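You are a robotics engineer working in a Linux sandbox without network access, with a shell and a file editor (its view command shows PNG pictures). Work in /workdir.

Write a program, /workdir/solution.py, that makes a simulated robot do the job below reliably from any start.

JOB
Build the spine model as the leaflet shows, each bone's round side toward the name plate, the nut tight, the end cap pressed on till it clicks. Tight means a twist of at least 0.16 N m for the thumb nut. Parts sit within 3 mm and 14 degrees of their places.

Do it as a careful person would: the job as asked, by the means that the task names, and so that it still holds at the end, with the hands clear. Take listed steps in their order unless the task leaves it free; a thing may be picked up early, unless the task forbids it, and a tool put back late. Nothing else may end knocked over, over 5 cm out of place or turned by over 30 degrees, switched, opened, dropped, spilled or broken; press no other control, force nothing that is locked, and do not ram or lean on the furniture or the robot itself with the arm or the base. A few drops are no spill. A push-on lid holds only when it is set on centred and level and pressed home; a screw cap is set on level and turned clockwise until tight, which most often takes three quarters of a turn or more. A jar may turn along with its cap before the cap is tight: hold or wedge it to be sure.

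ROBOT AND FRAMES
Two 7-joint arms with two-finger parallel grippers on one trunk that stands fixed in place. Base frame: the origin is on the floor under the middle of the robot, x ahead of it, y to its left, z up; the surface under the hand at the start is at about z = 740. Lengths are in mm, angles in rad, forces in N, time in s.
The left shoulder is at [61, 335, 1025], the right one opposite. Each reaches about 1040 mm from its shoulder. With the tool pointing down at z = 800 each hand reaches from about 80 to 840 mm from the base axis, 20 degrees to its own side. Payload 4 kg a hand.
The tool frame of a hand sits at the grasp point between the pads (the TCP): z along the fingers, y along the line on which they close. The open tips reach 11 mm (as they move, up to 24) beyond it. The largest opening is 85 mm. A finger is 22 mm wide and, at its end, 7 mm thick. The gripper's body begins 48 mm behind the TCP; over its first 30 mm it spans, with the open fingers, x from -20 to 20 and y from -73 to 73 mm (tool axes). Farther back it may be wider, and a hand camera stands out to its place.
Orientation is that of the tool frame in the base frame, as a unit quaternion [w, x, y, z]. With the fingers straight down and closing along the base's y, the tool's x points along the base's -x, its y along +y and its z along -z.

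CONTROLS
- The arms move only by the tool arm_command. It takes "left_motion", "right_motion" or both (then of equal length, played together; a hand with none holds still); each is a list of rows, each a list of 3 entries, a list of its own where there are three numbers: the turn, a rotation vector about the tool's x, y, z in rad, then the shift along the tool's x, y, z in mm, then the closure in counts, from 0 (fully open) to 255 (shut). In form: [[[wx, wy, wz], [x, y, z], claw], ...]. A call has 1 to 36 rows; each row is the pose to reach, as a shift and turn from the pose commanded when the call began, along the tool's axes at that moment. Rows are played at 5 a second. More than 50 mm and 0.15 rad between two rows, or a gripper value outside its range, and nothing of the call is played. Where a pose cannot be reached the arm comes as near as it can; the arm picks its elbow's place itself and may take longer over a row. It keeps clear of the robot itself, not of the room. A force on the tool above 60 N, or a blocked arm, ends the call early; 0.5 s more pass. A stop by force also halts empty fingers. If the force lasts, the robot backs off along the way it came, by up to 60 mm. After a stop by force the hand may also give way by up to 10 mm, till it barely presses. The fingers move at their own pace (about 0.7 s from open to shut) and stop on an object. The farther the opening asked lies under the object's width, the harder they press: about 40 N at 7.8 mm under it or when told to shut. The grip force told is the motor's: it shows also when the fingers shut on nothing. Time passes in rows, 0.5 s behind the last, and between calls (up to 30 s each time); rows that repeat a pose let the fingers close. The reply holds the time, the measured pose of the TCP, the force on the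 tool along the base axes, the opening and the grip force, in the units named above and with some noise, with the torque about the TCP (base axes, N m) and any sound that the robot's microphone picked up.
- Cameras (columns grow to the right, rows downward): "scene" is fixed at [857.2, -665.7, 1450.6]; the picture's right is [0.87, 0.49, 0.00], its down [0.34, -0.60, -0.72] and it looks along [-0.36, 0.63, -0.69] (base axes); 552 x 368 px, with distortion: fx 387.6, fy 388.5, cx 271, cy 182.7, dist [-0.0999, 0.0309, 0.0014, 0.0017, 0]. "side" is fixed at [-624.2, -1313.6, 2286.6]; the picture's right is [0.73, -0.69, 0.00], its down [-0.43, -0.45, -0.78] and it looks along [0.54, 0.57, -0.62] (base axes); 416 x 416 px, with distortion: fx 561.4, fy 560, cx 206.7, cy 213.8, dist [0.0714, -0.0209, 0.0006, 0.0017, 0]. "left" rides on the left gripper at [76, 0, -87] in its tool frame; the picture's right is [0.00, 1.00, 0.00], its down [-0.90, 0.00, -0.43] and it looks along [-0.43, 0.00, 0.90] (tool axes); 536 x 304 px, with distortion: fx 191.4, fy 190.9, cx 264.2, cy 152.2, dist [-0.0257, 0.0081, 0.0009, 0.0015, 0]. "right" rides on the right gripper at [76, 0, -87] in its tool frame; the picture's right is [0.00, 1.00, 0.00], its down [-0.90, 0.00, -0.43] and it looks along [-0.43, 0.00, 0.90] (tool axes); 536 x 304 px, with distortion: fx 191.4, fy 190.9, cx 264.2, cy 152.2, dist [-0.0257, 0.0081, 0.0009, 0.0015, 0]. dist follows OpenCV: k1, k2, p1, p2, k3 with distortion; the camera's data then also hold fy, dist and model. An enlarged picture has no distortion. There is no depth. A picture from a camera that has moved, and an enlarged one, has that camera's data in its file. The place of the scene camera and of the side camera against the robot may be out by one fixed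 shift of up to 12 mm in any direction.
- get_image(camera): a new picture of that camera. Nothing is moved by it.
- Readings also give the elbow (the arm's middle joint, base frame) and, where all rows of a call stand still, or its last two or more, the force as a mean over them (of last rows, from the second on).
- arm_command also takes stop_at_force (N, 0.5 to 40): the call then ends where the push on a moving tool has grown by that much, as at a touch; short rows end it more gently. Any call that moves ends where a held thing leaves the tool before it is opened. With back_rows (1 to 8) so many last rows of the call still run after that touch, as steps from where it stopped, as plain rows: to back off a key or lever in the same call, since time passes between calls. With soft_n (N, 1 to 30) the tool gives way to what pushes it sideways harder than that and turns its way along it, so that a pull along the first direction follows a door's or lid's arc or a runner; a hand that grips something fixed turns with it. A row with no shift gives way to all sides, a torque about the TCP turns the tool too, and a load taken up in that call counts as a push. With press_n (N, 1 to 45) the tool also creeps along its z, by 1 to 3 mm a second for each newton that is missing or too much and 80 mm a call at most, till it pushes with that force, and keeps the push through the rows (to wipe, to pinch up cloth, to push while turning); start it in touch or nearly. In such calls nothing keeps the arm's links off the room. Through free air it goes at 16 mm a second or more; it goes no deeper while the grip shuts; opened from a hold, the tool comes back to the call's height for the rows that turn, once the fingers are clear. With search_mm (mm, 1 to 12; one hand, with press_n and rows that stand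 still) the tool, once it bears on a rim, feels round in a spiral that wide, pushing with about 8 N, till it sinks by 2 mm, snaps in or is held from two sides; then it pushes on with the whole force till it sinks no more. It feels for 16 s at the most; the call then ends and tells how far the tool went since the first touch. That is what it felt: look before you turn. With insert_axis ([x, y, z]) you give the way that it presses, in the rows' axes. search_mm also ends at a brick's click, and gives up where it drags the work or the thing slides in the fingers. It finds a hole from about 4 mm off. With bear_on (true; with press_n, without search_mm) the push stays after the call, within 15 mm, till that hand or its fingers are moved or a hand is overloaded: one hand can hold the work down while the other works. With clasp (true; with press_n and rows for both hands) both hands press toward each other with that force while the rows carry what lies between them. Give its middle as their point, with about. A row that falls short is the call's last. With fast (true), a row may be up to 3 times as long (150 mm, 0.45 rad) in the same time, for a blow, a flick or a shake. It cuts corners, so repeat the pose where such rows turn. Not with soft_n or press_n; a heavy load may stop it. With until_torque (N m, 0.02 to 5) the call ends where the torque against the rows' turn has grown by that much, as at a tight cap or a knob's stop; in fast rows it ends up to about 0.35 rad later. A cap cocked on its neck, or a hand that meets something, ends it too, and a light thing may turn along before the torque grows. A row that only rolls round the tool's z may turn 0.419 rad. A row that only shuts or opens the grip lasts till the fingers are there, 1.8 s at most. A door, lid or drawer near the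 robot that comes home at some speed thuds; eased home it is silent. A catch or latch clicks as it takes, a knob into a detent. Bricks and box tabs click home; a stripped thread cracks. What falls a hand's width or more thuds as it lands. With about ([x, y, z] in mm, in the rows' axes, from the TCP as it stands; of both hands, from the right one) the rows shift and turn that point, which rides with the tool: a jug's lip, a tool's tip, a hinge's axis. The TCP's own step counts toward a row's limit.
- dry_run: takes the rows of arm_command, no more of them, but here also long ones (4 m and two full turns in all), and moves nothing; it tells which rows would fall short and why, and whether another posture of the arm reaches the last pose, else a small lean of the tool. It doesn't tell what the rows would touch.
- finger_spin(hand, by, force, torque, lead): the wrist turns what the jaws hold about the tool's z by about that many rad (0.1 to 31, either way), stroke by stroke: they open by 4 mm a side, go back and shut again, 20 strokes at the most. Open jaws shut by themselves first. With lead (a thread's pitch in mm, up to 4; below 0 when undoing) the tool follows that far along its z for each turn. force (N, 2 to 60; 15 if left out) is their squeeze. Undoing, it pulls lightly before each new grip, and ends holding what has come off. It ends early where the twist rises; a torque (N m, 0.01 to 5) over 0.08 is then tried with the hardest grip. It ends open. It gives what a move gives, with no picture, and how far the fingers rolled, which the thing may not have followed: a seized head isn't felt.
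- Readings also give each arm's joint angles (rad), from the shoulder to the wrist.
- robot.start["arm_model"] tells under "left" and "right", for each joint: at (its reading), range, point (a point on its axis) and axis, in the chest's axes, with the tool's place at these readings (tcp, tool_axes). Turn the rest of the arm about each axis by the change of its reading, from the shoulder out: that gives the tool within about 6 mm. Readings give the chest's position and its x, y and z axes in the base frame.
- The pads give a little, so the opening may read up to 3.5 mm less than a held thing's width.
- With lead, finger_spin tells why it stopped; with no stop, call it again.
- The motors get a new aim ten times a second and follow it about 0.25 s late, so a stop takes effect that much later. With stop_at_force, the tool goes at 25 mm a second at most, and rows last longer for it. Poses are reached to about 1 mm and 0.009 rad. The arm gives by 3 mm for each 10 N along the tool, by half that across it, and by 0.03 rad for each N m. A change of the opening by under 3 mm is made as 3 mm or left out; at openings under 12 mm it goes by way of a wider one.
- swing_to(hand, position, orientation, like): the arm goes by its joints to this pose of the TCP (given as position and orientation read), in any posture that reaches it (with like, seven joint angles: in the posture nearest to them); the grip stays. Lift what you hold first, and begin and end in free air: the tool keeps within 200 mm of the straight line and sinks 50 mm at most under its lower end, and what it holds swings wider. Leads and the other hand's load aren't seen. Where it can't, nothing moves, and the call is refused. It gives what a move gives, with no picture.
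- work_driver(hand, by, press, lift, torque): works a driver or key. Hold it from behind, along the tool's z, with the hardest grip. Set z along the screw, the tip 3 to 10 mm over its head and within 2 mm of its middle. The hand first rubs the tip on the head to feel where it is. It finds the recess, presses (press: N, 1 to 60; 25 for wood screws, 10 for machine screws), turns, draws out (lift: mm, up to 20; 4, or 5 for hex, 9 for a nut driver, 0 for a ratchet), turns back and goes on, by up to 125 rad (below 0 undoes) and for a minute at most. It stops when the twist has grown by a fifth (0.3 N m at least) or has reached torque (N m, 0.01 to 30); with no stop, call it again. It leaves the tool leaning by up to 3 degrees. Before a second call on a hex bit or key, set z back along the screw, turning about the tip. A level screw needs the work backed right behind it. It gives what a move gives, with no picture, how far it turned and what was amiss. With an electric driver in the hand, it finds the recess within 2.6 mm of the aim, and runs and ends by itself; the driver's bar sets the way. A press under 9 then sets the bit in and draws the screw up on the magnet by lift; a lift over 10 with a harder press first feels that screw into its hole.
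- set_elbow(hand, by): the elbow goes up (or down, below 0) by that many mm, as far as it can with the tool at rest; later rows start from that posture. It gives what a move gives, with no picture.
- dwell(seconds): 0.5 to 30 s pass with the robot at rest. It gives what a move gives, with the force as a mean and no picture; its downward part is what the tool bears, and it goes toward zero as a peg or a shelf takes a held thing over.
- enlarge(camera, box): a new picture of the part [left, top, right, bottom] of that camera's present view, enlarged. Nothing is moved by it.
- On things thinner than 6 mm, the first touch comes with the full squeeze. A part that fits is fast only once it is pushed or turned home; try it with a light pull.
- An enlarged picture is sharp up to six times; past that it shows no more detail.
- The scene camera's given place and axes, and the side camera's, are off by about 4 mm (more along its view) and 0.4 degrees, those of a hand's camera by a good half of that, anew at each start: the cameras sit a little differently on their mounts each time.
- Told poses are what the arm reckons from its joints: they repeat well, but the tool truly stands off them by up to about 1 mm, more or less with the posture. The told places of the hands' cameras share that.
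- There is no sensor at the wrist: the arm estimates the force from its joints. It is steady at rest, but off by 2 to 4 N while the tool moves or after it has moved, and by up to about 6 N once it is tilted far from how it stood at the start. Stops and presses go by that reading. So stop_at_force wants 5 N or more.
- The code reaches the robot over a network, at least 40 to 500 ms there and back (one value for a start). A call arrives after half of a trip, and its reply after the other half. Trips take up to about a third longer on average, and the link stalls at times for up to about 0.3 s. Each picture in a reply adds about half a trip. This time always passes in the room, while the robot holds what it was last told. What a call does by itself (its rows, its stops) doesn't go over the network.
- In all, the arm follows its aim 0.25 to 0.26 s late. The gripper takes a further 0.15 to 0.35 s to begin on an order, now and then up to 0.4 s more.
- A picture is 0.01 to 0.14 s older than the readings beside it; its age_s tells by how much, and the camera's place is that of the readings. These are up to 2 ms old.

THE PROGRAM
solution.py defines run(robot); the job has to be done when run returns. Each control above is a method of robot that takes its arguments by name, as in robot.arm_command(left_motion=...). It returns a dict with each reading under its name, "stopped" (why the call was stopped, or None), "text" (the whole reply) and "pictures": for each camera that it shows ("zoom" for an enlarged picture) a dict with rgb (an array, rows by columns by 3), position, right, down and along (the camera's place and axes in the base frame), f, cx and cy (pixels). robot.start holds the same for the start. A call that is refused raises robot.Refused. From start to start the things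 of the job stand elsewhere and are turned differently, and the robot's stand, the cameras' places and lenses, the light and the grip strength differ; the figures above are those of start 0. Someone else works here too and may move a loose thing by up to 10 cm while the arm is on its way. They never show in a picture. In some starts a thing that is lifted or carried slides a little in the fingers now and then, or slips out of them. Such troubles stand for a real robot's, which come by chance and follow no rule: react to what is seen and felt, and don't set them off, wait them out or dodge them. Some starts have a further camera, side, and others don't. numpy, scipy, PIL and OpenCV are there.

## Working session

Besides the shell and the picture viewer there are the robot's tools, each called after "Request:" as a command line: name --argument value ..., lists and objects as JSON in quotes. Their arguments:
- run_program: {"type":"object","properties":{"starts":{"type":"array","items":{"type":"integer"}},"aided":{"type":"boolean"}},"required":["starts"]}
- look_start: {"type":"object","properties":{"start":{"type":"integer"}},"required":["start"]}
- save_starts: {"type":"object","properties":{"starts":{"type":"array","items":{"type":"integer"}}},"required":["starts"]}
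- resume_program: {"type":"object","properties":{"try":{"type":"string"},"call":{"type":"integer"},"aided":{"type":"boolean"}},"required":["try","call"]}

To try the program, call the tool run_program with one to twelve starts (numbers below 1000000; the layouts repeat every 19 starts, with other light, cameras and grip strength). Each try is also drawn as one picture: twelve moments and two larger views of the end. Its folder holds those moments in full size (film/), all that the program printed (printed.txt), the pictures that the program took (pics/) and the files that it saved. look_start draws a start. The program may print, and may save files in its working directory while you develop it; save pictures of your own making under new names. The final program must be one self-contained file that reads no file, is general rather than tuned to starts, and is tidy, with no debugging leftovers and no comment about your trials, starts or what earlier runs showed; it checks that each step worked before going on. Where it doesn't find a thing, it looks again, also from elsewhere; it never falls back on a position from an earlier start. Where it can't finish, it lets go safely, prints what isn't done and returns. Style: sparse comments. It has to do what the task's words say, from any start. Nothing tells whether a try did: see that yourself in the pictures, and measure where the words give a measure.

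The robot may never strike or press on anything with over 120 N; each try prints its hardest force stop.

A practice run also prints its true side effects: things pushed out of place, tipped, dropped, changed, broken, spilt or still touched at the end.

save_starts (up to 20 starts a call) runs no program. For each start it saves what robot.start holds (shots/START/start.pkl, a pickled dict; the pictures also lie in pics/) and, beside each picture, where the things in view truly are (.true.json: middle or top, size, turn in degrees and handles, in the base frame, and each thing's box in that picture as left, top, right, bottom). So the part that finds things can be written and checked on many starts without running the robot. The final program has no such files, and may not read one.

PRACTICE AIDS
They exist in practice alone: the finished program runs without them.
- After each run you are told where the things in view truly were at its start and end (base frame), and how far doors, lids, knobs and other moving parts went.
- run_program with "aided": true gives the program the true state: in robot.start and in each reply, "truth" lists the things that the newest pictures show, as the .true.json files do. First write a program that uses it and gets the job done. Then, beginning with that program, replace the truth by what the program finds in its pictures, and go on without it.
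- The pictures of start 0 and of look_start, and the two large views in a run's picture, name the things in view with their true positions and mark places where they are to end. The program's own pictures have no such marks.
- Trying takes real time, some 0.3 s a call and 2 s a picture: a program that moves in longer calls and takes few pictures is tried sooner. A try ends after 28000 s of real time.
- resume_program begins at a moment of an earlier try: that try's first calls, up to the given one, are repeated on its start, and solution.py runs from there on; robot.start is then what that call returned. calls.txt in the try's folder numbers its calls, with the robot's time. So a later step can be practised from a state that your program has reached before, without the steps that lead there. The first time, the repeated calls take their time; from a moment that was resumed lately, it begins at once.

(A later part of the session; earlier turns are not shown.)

View /tmp/a.png

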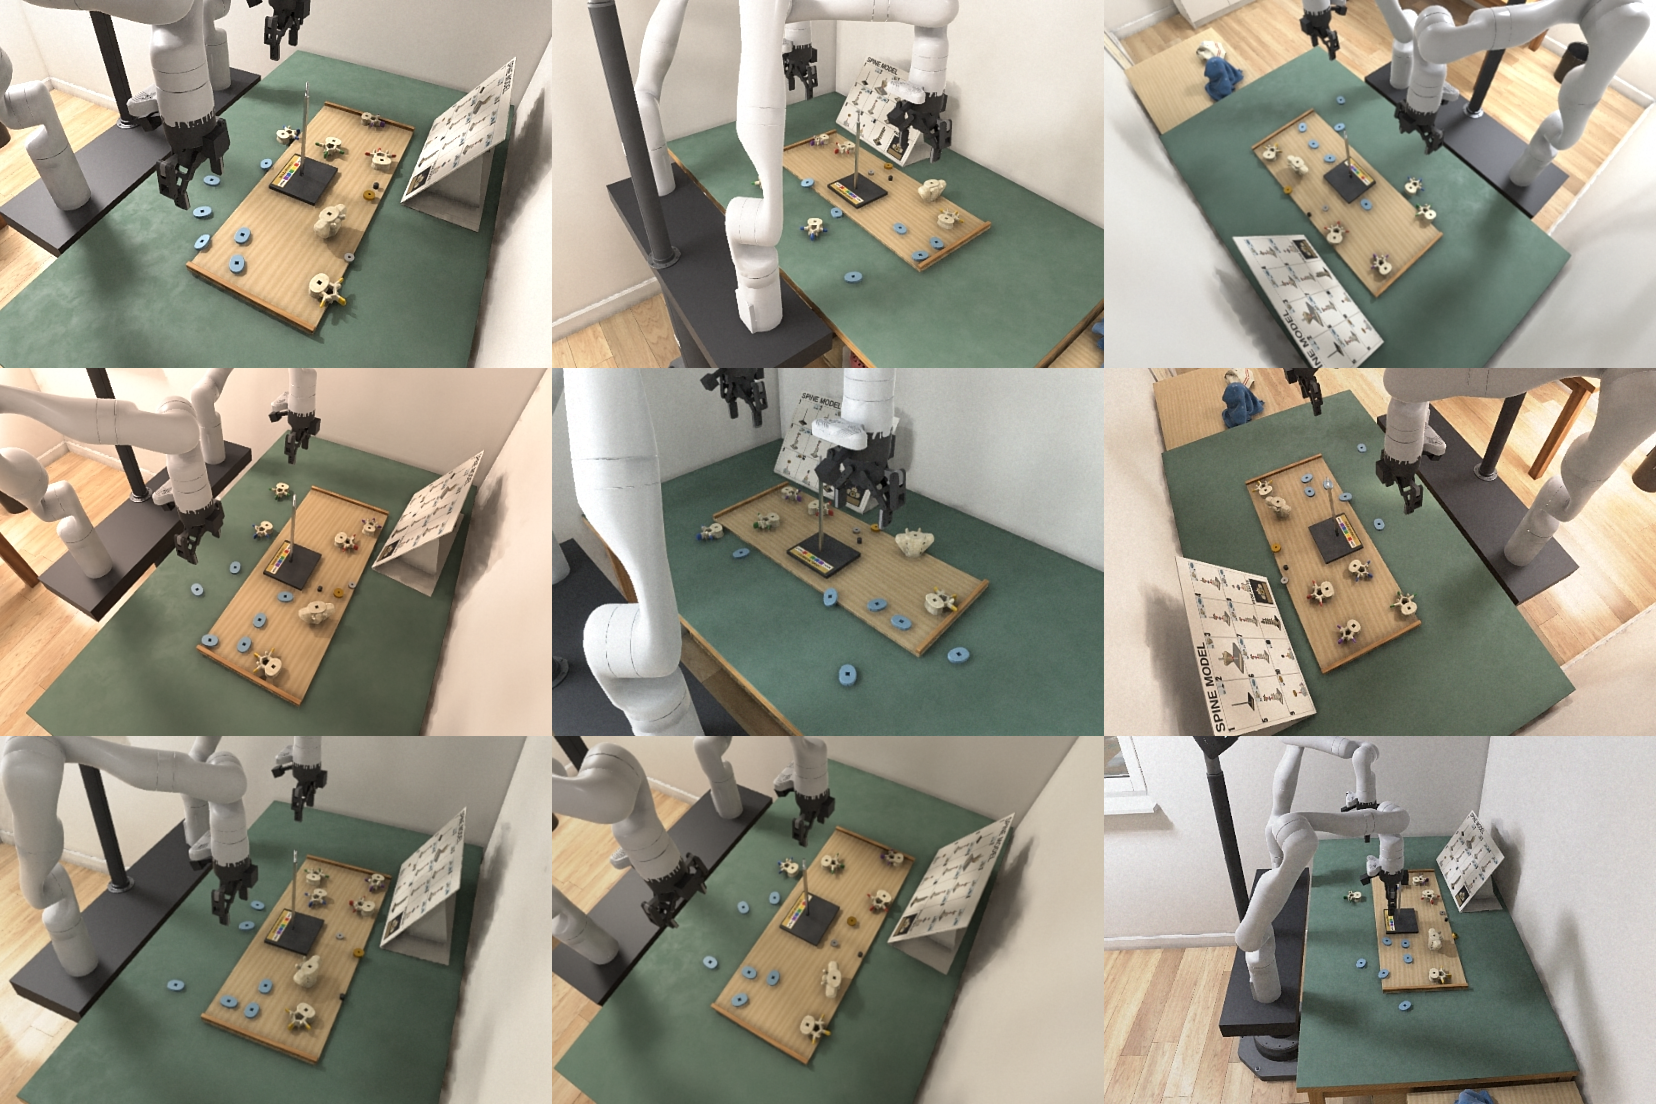

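View /tmp/b.png

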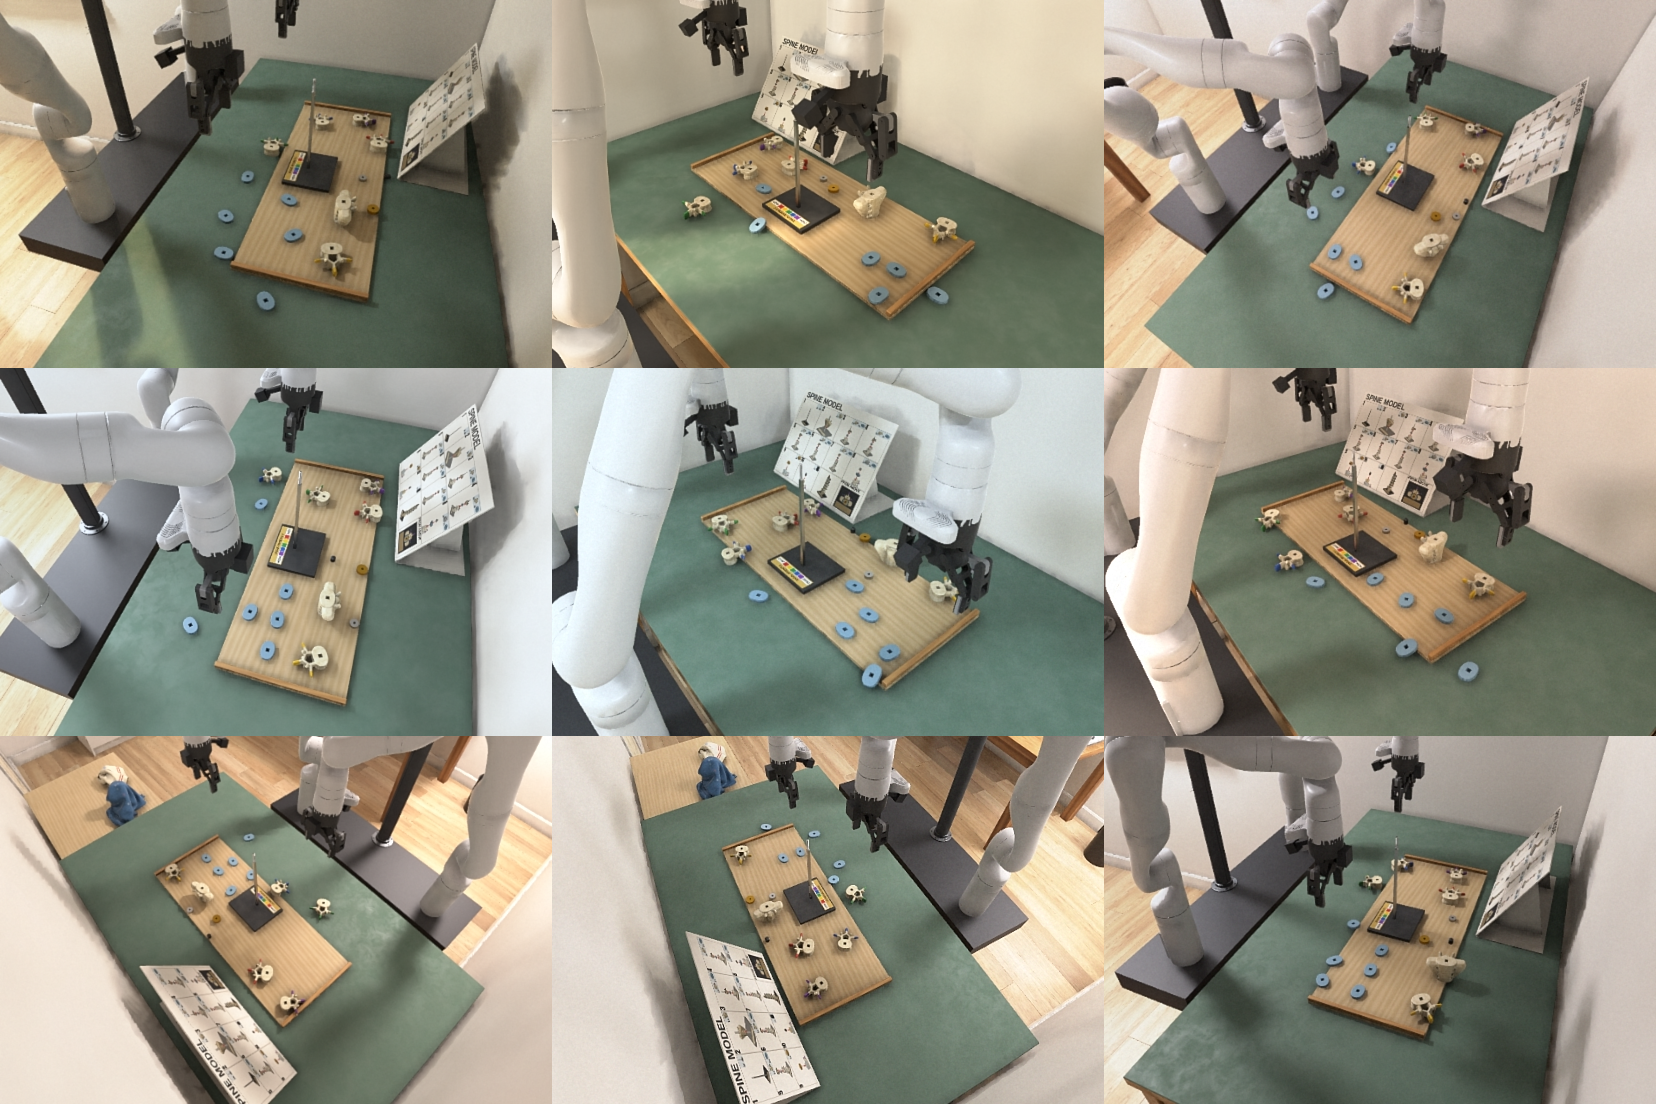

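```bash
cd /workdir; mkdir -p dev; cat > dev/base.py <<'EOF'
import numpy as np, cv2, pickle
from scipy.spatial.transform import Rotation as Rot
DOWN=np.array([[-1.,0,0],[0,1,0],[0,0,-1]])
def rz(a): return Rot.from_rotvec([0,0,a]).as_matrix()
def rv(v): return Rot.from_rotvec(v).as_matrix()
def q2m(q): return Rot.from_quat([q[1],q[2],q[3],q[0]]).as_matrix()
def m2q(m):
    x,y,z,w=Rot.from_matrix(m).as_quat(); return [float(w),float(x),float(y),float(z)]
class Bot:
    def __init__(s,robot):
        s.r=robot; s.last=robot.start; s.claw={'left':0,'right':0}; s.n=0
    def pose(s,h): return np.array(s.last[h+'_position'],float), q2m(s.last[h+'_orientation'])
    def move(s,h,p,R=None,claw=None,step=45,hold=0,**kw):
        p0,R0=s.pose(h)
        if R is None: R=R0
        if claw is not None: s.claw[h]=claw
        d=R0.T@(np.array(p,float)-p0); w=Rot.from_matrix(R0.T@R).as_rotvec()
        n=int(max(1,np.ceil(np.linalg.norm(d)/step),np.ceil(np.linalg.norm(w)/0.14)))
        rows=[[(w*i/n).tolist(),(d*i/n).tolist(),s.claw[h]] for i in range(1,n+1)]
        rows+= [rows[-1]]*hold
        s.last=s.r.arm_command(**{h+'_motion':rows},**kw)
        return s.last
    def show(s,h,tag=''):
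        l=s.last; print(tag,'t',l['t'],l[h+'_position'],l[h+'_orientation'],'F',l[h+'_contact_force'],'T',l[h+'_wrist_torque'],'w',l[h+'_grip_width'],l[h+'_gripper_force'],l['stopped'],l[h+'_joint angles'])
    def zoom(s,cam,box,name):
        r=s.r.enlarge(camera=cam,box=[float(b) for b in box]); p=r['pictures']['zoom']
        cv2.imwrite(name+'.png',p['rgb'][:,:,::-1]); pickle.dump(p,open(name+'.pkl','wb')); return p
    def img(s,cam,name):
        r=s.r.get_image(camera=cam); p=r['pictures'][cam]
        cv2.imwrite(name+'.png',p['rgb'][:,:,::-1]); pickle.dump(p,open(name+'.pkl','wb')); return p
def proj(p,X):
    X=np.atleast_2d(X)-p['position']; c=np.stack([X@p['right'],X@p['down'],X@p['along']],1)
    return np.stack([p['cx']+p['f']*c[:,0]/c[:,2],p['cy']+p.get('fy',p['f'])*c[:,1]/c[:,2]],1)
EOF
cat dev/base.py > solution.py; cat >> solution.py <<'EOF'
def run(robot):
    b=Bot(robot)
    r=b.move('left',[620,150,1100],rv([0,-0.55,0])@DOWN,hold=2); print(r['text']); print(r.keys(), r['pictures'].keys())
    b.show('left')
    p=b.img('left','leaf')
    z=b.zoom('left',[130,40,400,240],'leafz'); print({k:(v if k!='rgb' else v.shape) for k,v in z.items()})
    for i in range(3):
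        for j in range(3):
            z=b.zoom('left',[140+i*90,40+j*60,140+i*90+100,40+j*60+70],f'leafz{i}{j}')
    print({k:(v if k!='rgb' else v.shape) for k,v in z.items()})
    print(robot.enlarge(camera='left',box=[100,100,150,200])['text'])
EOF
```

```text
(no output)
```

Request:
run_program --starts '[0]' --aided true

```text
start 0: the program ran to its end; ended at 4 s after 13 calls; force stops 0; side effects: none; picture: runs/002_start0/film.png
truly, at the start (base frame, mm): sacrum middle [689.0, -113.0, 780.0], turned -104.0 degrees; spinal disc middle [346.0, -101.0, 744.0], turned -173.0 degrees; red-tipped vertebra middle [711.0, 190.0, 764.0], turned 22.0 degrees; spinal disc middle [392.0, -204.0, 744.0], turned 44.0 degrees; yellow-tipped vertebra middle [752.0, -263.0, 764.0], turned -99.0 degrees; spinal disc middle [451.0, -281.0, 750.0], turned -83.0 degrees; green-tipped vertebra middle [573.0, 159.0, 764.0], turned 180.0 degrees; spinal disc middle [443.0, 23.0, 749.0], turned 121.0 degrees; blue-tipped vertebra middle [436.0, 171.0, 755.0], turned -28.0 degrees; spinal disc middle [521.0, -222.0, 753.0], turned -80.0 degrees; purple-tipped vertebra middle [636.0, 351.0, 764.0], turned -90.0 degrees; spinal disc middle [552.0, -293.0, 753.0], turned -62.0 degrees; steel collar middle [756.0, -161.0, 753.0], turned -145.0 degrees; thumb nut middle [731.0, 39.0, 755.0], turned 15.0 degrees; end cap middle [735.0, 83.0, 757.0], turned 32.0 degrees; spine stand middle [560.0, 17.0, 892.0], turned -90.0 degrees
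truly, at the end (base frame, mm): sacrum middle [689.0, -113.0, 780.0], turned -104.0 degrees; spinal disc middle [346.0, -101.0, 744.0], turned -173.0 degrees; red-tipped vertebra middle [711.0, 190.0, 764.0], turned 22.0 degrees; spinal disc middle [392.0, -204.0, 744.0], turned 44.0 degrees; yellow-tipped vertebra middle [752.0, -263.0, 764.0], turned -99.0 degrees; spinal disc middle [451.0, -281.0, 750.0], turned -83.0 degrees; green-tipped vertebra middle [573.0, 159.0, 764.0], turned 180.0 degrees; spinal disc middle [443.0, 23.0, 749.0], turned 121.0 degrees; blue-tipped vertebra middle [436.0, 171.0, 755.0], turned -28.0 degrees; spinal disc middle [521.0, -222.0, 753.0], turned -80.0 degrees; purple-tipped vertebra middle [636.0, 351.0, 764.0], turned -90.0 degrees; spinal disc middle [552.0, -293.0, 753.0], turned -62.0 degrees; steel collar middle [756.0, -161.0, 753.0], turned -145.0 degrees; thumb nut middle [731.0, 39.0, 755.0], turned 15.0 degrees; end cap middle [735.0, 83.0, 757.0], turned 32.0 degrees; spine stand middle [560.0, 17.0, 892.0], turned -90.0 degrees
t: 2.0
left_position: [619.9, 150.0, 1100.0]
left_orientation: [0.27, 0.001, 0.963, 0.0]
left_contact_force: [-1.6, 1.8, -0.4]
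left_mean force: [-0.55, 1.63, -0.6]
left_wrist_torque: [-0.07, -0.13, 0.03]
left_grip_width: 85.1
left_gripper_force: 0.0
left_joint angles: [0.188, 0.333, -0.33, 1.443, 0.44, 0.923, 2.482]
left_elbow: [195.0, 310.1, 1422.9]
right_position: [530.1, -335.5, 1015.4]
right_orientation: [0.001, 0.0, 1.0, 0.0]
right_contact_force: [-1.5, -0.1, 0.1]
right_mean force: [-1.66, -0.14, 0.09]
right_wrist_torque: [0.08, -0.2, 0.1]
right_grip_width: 85.1
right_gripper_force: 0.1
right_joint angles: [-0.656, 0.682, -1.194, 1.414, 0.632, 1.463, 2.62]
right_elbow: [260.9, -497.0, 1355.1]
left joints allow a turn about the tool's z of: [0.698, -6.283]
chest position: [-0.0, 0.2, 1024.6]
chest axes: [[1.0, 0.0, 0.0], [0.0, 1.0, 0.0], [0.0, 0.0, 1.0]]
dict_keys(['stopped', 'text', 't', 'left_position', 'left_orientation', 'left_contact_force', 'left_mean force', 'left_wrist_torque', 'left_grip_width', 'left_gripper_force', 'left_joint angles', 'left_elbow', 'right_position', 'right_orientation', 'right_contact_force', 'right_mean force', 'right_wrist_torque', 'right_grip_width', 'right_gripper_force', 'right_joint angles', 'right_elbow', "left joints allow a turn about the tool's z of", 'chest position', 'chest axes', 'truth', 'pictures']) dict_keys([])
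 t 2.0 [619.9, 150.0, 1100.0] [0.27, 0.001, 0.963, 0.0] F [-1.6, 1.8, -0.4] T [-0.07, -0.13, 0.03] w 85.1 0.0 None [0.188, 0.333, -0.33, 1.443, 0.44, 0.923, 2.482]
{'position': array([ 509.4,  150.2, 1134.6]), 'right': array([1.1e-03, 1.0e+00, 7.0e-04]), 'down': array([ 0.5457, -0.0012,  0.838 ]), 'along': array([ 8.380e-01, -5.000e-04, -5.457e-01]), 'f': 287.1, 'cx': 267.5, 'cy': 172.3, 'age_s': 0.034, 'rgb': (306, 536, 3)}
{'position': array([ 509.5,  150.3, 1134.6]), 'right': array([1.e-03, 1.e+00, 8.e-04]), 'down': array([ 0.5459, -0.0013,  0.8379]), 'along': array([ 8.379e-01, -5.000e-04, -5.459e-01]), 'f': 825.3, 'cx': -192.1, 'cy': -33.8, 'age_s': 0.019, 'rgb': (306, 536, 3)}
3.00 times; it has an f, cx and cy of its own
```

```bash
cd /workdir; ls runs/002_start0 runs/002_start0/*/; cat runs/002_start0/calls.txt
```

```text
runs/002_start0:
calls.txt
film
film.png
leaf.pkl
leaf.png
leafz.pkl
leafz.png
leafz00.pkl
leafz00.png
leafz01.pkl
leafz01.png
leafz02.pkl
leafz02.png
leafz10.pkl
leafz10.png
leafz11.pkl
leafz11.png
leafz12.pkl
leafz12.png
leafz20.pkl
leafz20.png
leafz21.pkl
leafz21.png
leafz22.pkl
leafz22.png
pics
printed.txt
solution.py

runs/002_start0/film/:
00_0s.png
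01_0s.png
02_0s.png
03_0s.png
04_0s.png
05_0s.png
06_4s.png
07_4s.png
08_4s.png
09_4s.png
10_4s.png
11_4s.png

runs/002_start0/pics/:
000_left.json
000_left.png
000_right.json
000_right.png
000_scene.json
000_scene.png
000_side.json
000_side.png
002_left.json
002_left.png
003_zoom.json
003_zoom.png
004_zoom.json
004_zoom.png
005_zoom.json
005_zoom.png
006_zoom.json
006_zoom.png
007_zoom.json
007_zoom.png
008_zoom.json
008_zoom.png
009_zoom.json
009_zoom.png
010_zoom.json
010_zoom.png
011_zoom.json
011_zoom.png
012_zoom.json
012_zoom.png
013_zoom.json
013_zoom.png
1 2.0 s arm_command
2 2.1 s get_image
3 2.2 s enlarge
4 2.4 s enlarge
5 2.6 s enlarge
6 2.7 s enlarge
7 2.9 s enlarge
8 3.0 s enlarge
9 3.2 s enlarge
10 3.3 s enlarge
11 3.5 s enlarge
12 3.6 s enlarge
13 3.8 s enlarge
```

```bash
cd /workdir/runs/002_start0; python3 -c "
import cv2,numpy as np
cv2.imwrite('/tmp/a.png',np.vstack([np.hstack([cv2.imread(f'leafz{i}{j}.png') for i in range(3)]) for j in range(3)]))
"
```

```text
(no output)
```

View /tmp/a.png

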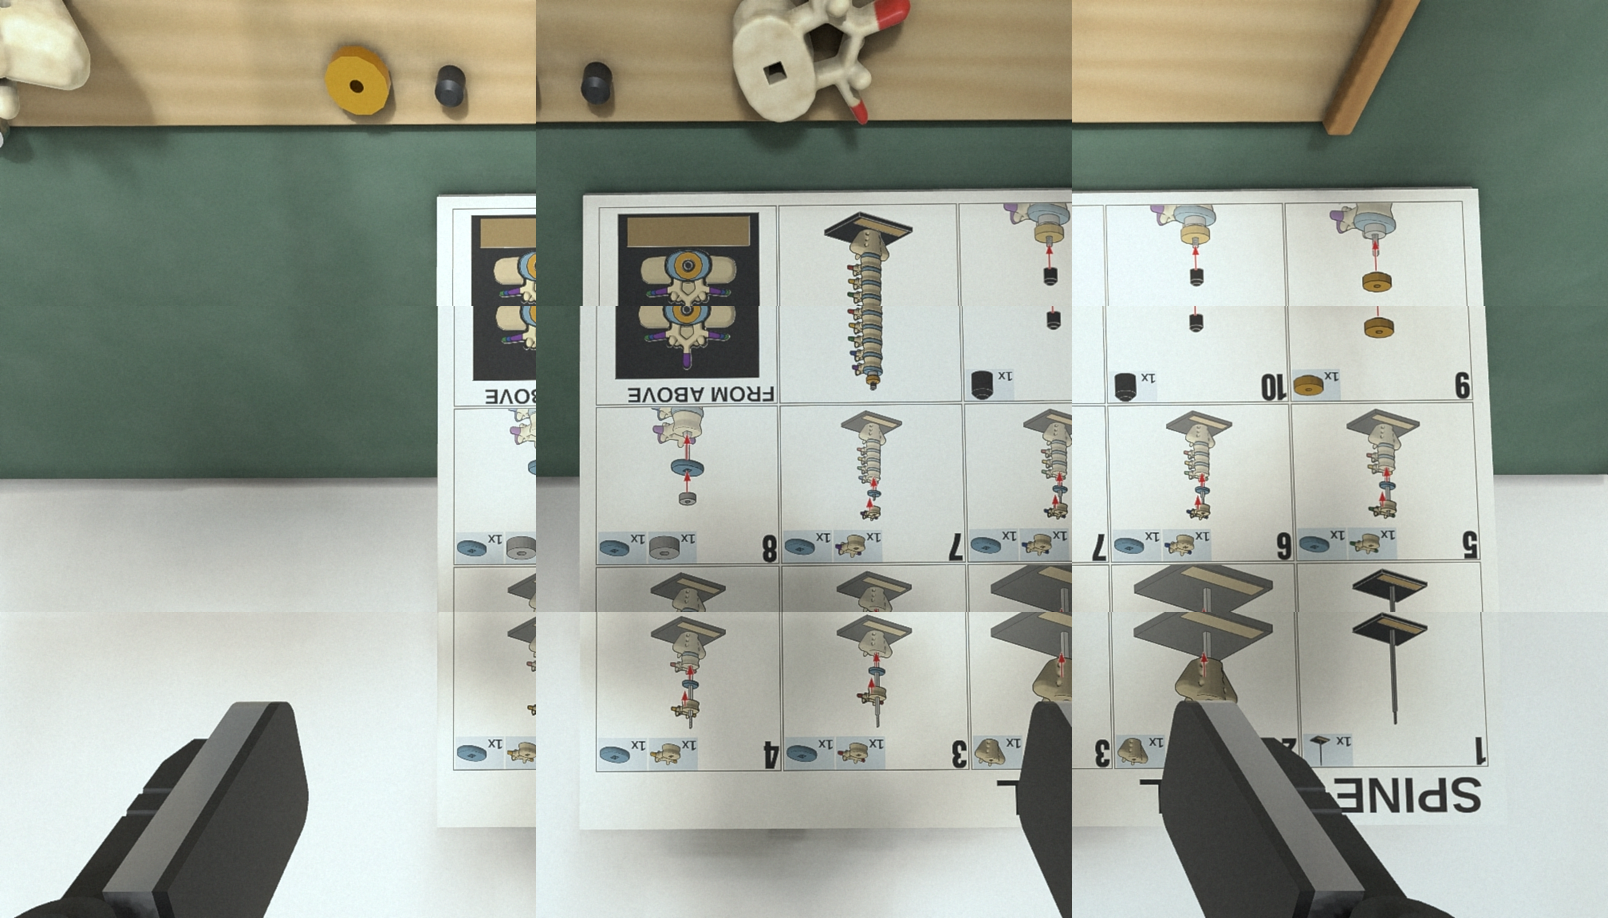

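View /workdir/runs/002_start0/leaf.png

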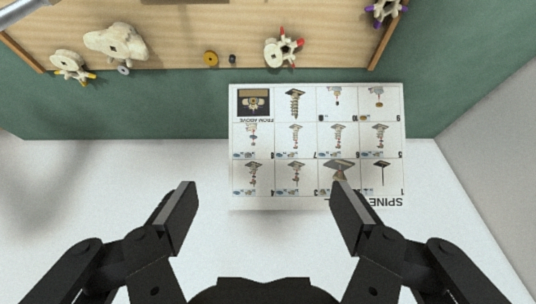

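```bash
cd /workdir; cat >> dev/base.py <<'EOF'
CAMP=np.array([76.,0,-87]); 
def campose(cpos,target,yaw_hint=0):
    """tool pose such that camera at cpos looks at target"""
    a=np.array(target,float)-cpos; a/=np.linalg.norm(a)
    right=rz(yaw_hint)@np.array([0,1.,0]); right-=a*(right@a); right/=np.linalg.norm(right)
    down=np.cross(a,right)
    Cb=np.stack([right,down,a],1); th=np.arctan2(.4312,.9022)
    Ct=np.stack([[0,1,0],[-np.cos(th),0,-np.sin(th)],[-np.sin(th),0,np.cos(th)]],1)
    R=Cb@Ct.T
    return np.array(cpos)-R@CAMP,R
def zoomat(b,cam,X,k,name):
    p0,R0=b.pose(cam); th=np.arctan2(.4312,.9022)
    p=dict(position=p0+R0@CAMP,right=R0@[0,1,0],down=R0@[-np.cos(th),0,-np.sin(th)],along=R0@[-np.sin(th),0,np.cos(th)],f=191.4,cx=264.2,cy=152.2)
    u,v=proj(p,X)[0]; w,h=536/k/2,304/k/2
    u=np.clip(u,w,536-w); v=np.clip(v,h,304-h)
    return b.zoom(cam,[u-w,v-h,u+w,v+h],name)
EOF
cat dev/base.py > solution.py; cat >> solution.py <<'EOF'
def run(robot):
    b=Bot(robot)
    print(robot.start['truth'])
    b.move('left',[560,150,1120],hold=0)
    b.move('left',[760,150,1030],rv([0,-0.55,0])@DOWN,hold=2)
    b.img('left','leaf')
    for i in range(4):
        for j in range(3):
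            z=b.zoom('left',[190+i*65,30+j*60,190+i*65+110,30+j*60+62],f'leafz{i}{j}')
    b.move('left',[600,150,1120],DOWN)
    # rod top from the side
    b.move('left',[440,120,1080],DOWN)
    p,R=campose(np.array([400,17,1075.]),[560,17,1000])
    print(p,R)
    b.move('left',p,R,hold=2); b.show('left')
    b.img('left','rod0')
    zoomat(b,'left',[550,17,1015],3,'rod1')
    zoomat(b,'left',[550,17,1025],6,'rod2')
    zoomat(b,'left',[550,17,995],6,'rod3')
    zoomat(b,'left',[550,17,770],3,'rod4')
    b.move('left',[440,60,1100],DOWN)
    b.move('left',[620,17,1070],DOWN,hold=2)
    b.img('left','rodtop0')
    zoomat(b,'left',[545,17,1036],6,'rodtop1')
    zoomat(b,'left',[545,17,760],2,'rodtop2')
    b.move('left',[620,200,1070],DOWN)
    for t in robot.start['truth']:
        c=np.array(t['centre']); n=t['name'].split('-')[0].replace(' ','_')
        if n not in('red','green','purple','end_cap','thumb_nut'): continue
        b.move('left',[c[0]+40,c[1]+(60 if c[1]<100 else 0),880],DOWN,hold=2); b.show('left',n)
        zoomat(b,'left',c,2.5 if c[1]>100 else 6,n)
    b.move('left',[620,300,1000],DOWN)
    for i,t in enumerate(robot.start['truth']):
        c=np.array(t['centre']); n=t['name'].split('-')[0].replace(' ','_')
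        if n not in('sacrum','yellow','steel_collar','spinal_disc') or c[1]>-110: continue
        b.move('right',[c[0]+40,min(c[1],-130),880],DOWN,hold=2); b.show('right',n)
        zoomat(b,'right',c,2.5 if n in('sacrum','yellow') else 5,n+str(i))
EOF
```

```text
(no output)
```

Request:
run_program --starts '[0]' --aided true

```text
start 0: the program ran to its end; ended at 51 s after 54 calls; force stops 0; side effects: none; picture: runs/003_start0/film.png
truly, at the start (base frame, mm): sacrum middle [689.0, -113.0, 780.0], turned -104.0 degrees; spinal disc middle [346.0, -101.0, 744.0], turned -173.0 degrees; red-tipped vertebra middle [711.0, 190.0, 764.0], turned 22.0 degrees; spinal disc middle [392.0, -204.0, 744.0], turned 44.0 degrees; yellow-tipped vertebra middle [752.0, -263.0, 764.0], turned -99.0 degrees; spinal disc middle [451.0, -281.0, 750.0], turned -83.0 degrees; green-tipped vertebra middle [573.0, 159.0, 764.0], turned 180.0 degrees; spinal disc middle [443.0, 23.0, 749.0], turned 121.0 degrees; blue-tipped vertebra middle [436.0, 171.0, 755.0], turned -28.0 degrees; spinal disc middle [521.0, -222.0, 753.0], turned -80.0 degrees; purple-tipped vertebra middle [636.0, 351.0, 764.0], turned -90.0 degrees; spinal disc middle [552.0, -293.0, 753.0], turned -62.0 degrees; steel collar middle [756.0, -161.0, 753.0], turned -145.0 degrees; thumb nut middle [731.0, 39.0, 755.0], turned 15.0 degrees; end cap middle [735.0, 83.0, 757.0], turned 32.0 degrees; spine stand middle [560.0, 17.0, 892.0], turned -90.0 degrees
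truly, at the end (base frame, mm): sacrum middle [689.0, -113.0, 780.0], turned -104.0 degrees; spinal disc middle [346.0, -101.0, 744.0], turned -173.0 degrees; red-tipped vertebra middle [711.0, 190.0, 764.0], turned 22.0 degrees; spinal disc middle [392.0, -204.0, 744.0], turned 44.0 degrees; yellow-tipped vertebra middle [752.0, -263.0, 764.0], turned -99.0 degrees; spinal disc middle [451.0, -281.0, 750.0], turned -83.0 degrees; green-tipped vertebra middle [573.0, 159.0, 764.0], turned 180.0 degrees; spinal disc middle [443.0, 23.0, 749.0], turned 121.0 degrees; blue-tipped vertebra middle [436.0, 171.0, 755.0], turned -28.0 degrees; spinal disc middle [521.0, -222.0, 753.0], turned -80.0 degrees; purple-tipped vertebra middle [636.0, 351.0, 764.0], turned -90.0 degrees; spinal disc middle [552.0, -293.0, 753.0], turned -62.0 degrees; steel collar middle [756.0, -161.0, 753.0], turned -145.0 degrees; thumb nut middle [731.0, 39.0, 755.0], turned 15.0 degrees; end cap middle [735.0, 83.0, 757.0], turned 32.0 degrees; spine board middle [610.0, 17.0, 750.0], turned -90.0 degrees
re': [560.0, 17.0, 892.0], 'size': [150.0, 130.0, 287.0], 'yaw': -90.0, 'tilt': 0, 'foot_top_z': [749.0, 1036.0]}]
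[ 513.92937027   17.         1055.89244681] [[-0.77339747  0.          0.63392141]
 [ 0.          1.          0.        ]
 [-0.63392141  0.         -0.77339747]]
 t 12.1 [513.8, 17.8, 1056.0] [0.337, 0.0, 0.941, 0.003] F [-0.4, 2.3, -1.7] T [-0.2, -0.15, -0.21] w 85.1 0.0 None [0.757, 0.298, -0.162, 1.71, 0.81, 0.846, 1.773]
red t 21.4 [750.2, 191.3, 878.2] [-0.002, -0.003, 1.0, 0.003] F [-0.2, 0.1, 0.1] T [-0.16, 0.08, -0.07] w 85.1 0.1 None [0.155, 1.208, -0.295, 0.344, 0.281, 1.607, 2.882]
green t 23.6 [613.3, 159.7, 880.8] [0.001, 0.001, 1.0, 0.0] F [0.1, 0.1, 0.3] T [0.06, 0.04, 0.01] w 85.1 0.1 None [0.138, 0.801, -0.314, 1.232, 0.248, 1.141, 2.679]
purple t 25.8 [675.7, 350.6, 878.8] [0.001, 0.001, 1.0, -0.001] F [0.0, 2.6, -0.7] T [-0.31, 0.08, -0.06] w 85.1 0.1 None [-0.182, 0.895, -0.337, 1.049, 0.276, 1.236, 3.018]
thumb_nut t 28.0 [752.6, 146.1, 879.0] [0.0, -0.001, 1.0, 0.0] F [1.2, 0.1, -0.3] T [-0.04, 0.36, 0.12] w 85.1 0.0 None [0.257, 1.344, -0.29, 0.017, 0.288, 1.78, 2.878]
end_cap t 29.1 [753.3, 147.1, 879.3] [0.001, -0.001, 1.0, -0.001] F [1.2, 0.6, 0.2] T [-0.15, 0.29, 0.1] w 85.1 0.0 None [0.253, 1.342, -0.29, 0.021, 0.288, 1.777, 2.88]
sacrum t 35.1 [728.8, -130.3, 879.7] [0.001, 0.0, 1.0, 0.0] F [2.3, 1.4, -0.1] T [-0.23, 0.33, 0.11] w 85.1 0.1 None [0.148, 1.236, -0.894, 0.431, 0.829, 1.621, 2.66]
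spinal_disc t 37.9 [431.4, -203.7, 880.6] [-0.001, 0.0, 1.0, 0.001] F [3.4, 1.2, 1.7] T [-0.2, 0.36, 0.16] w 85.1 0.0 None [-0.398, 0.7, -1.115, 1.909, 0.74, 1.021, 2.093]
yellow t 41.5 [772.1, -259.3, 880.2] [-0.001, 0.0, 1.0, -0.001] F [2.9, 0.1, 1.7] T [-0.01, 0.24, 0.25] w 85.1 0.0 None [0.089, 1.346, -0.887, 0.047, 0.881, 1.768, 3.016]
spinal_disc t 44.9 [491.1, -281.2, 879.9] [0.0, 0.0, 1.0, -0.001] F [0.6, 0.0, 2.5] T [-0.16, -0.08, 0.12] w 85.1 0.0 None [-0.552, 0.775, -1.096, 1.777, 0.777, 1.094, 2.323]
spinal_disc t 46.7 [561.2, -221.8, 879.9] [0.001, 0.0, 1.0, 0.001] F [0.6, 1.0, 0.9] T [-0.22, 0.1, 0.18] w 85.1 0.0 None [-0.328, 0.885, -1.028, 1.496, 0.787, 1.21, 2.321]
spinal_disc t 48.3 [591.6, -293.4, 880.4] [0.001, 0.0, 1.0, 0.001] F [2.1, 2.0, -0.2] T [-0.36, 0.22, 0.17] w 85.1 0.1 None [-0.443, 0.918, -1.023, 1.417, 0.796, 1.246, 2.491]
steel_collar t 51.1 [761.7, -183.3, 878.1] [0.0, 0.0, 1.0, 0.001] F [0.3, -1.2, 1.2] T [0.03, -0.05, 0.21] w 85.1 0.1 None [0.197, 1.349, -0.866, 0.038, 0.859, 1.766, 2.915]
```

```bash
cd /workdir; cat > dev/mont.py <<'EOF'
import sys,cv2,numpy as np,glob
out=sys.argv[1]; n=int(sys.argv[2]); fs=sys.argv[3:]
ims=[]
for f in fs:
    im=cv2.imread(f)
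    if im is None: print('missing',f); continue
    if ims and im.shape!=ims[0].shape: im=cv2.resize(im,ims[0].shape[1::-1])
    cv2.putText(im,f.split('/')[-1][:-4],(3,14),0,0.5,(255,0,255),1); ims.append(im)
while len(ims)%n: ims.append(ims[0]*0)
cv2.imwrite(out,np.vstack([np.hstack(ims[i:i+n]) for i in range(0,len(ims),n)]))
EOF
cd runs/003_start0; python3 ../../dev/mont.py /tmp/a.png 3 leafz{0,1,2,3}{0,1,2}.png; python3 ../../dev/mont.py /tmp/b.png 3 rod*.png leaf.png;  python3 ../../dev/mont.py /tmp/c.png 3 red.png green.png purple.png thumb_nut.png end_cap.png sacrum*.png yellow*.png spinal*.png steel*.png
```

```text
(no output)
```

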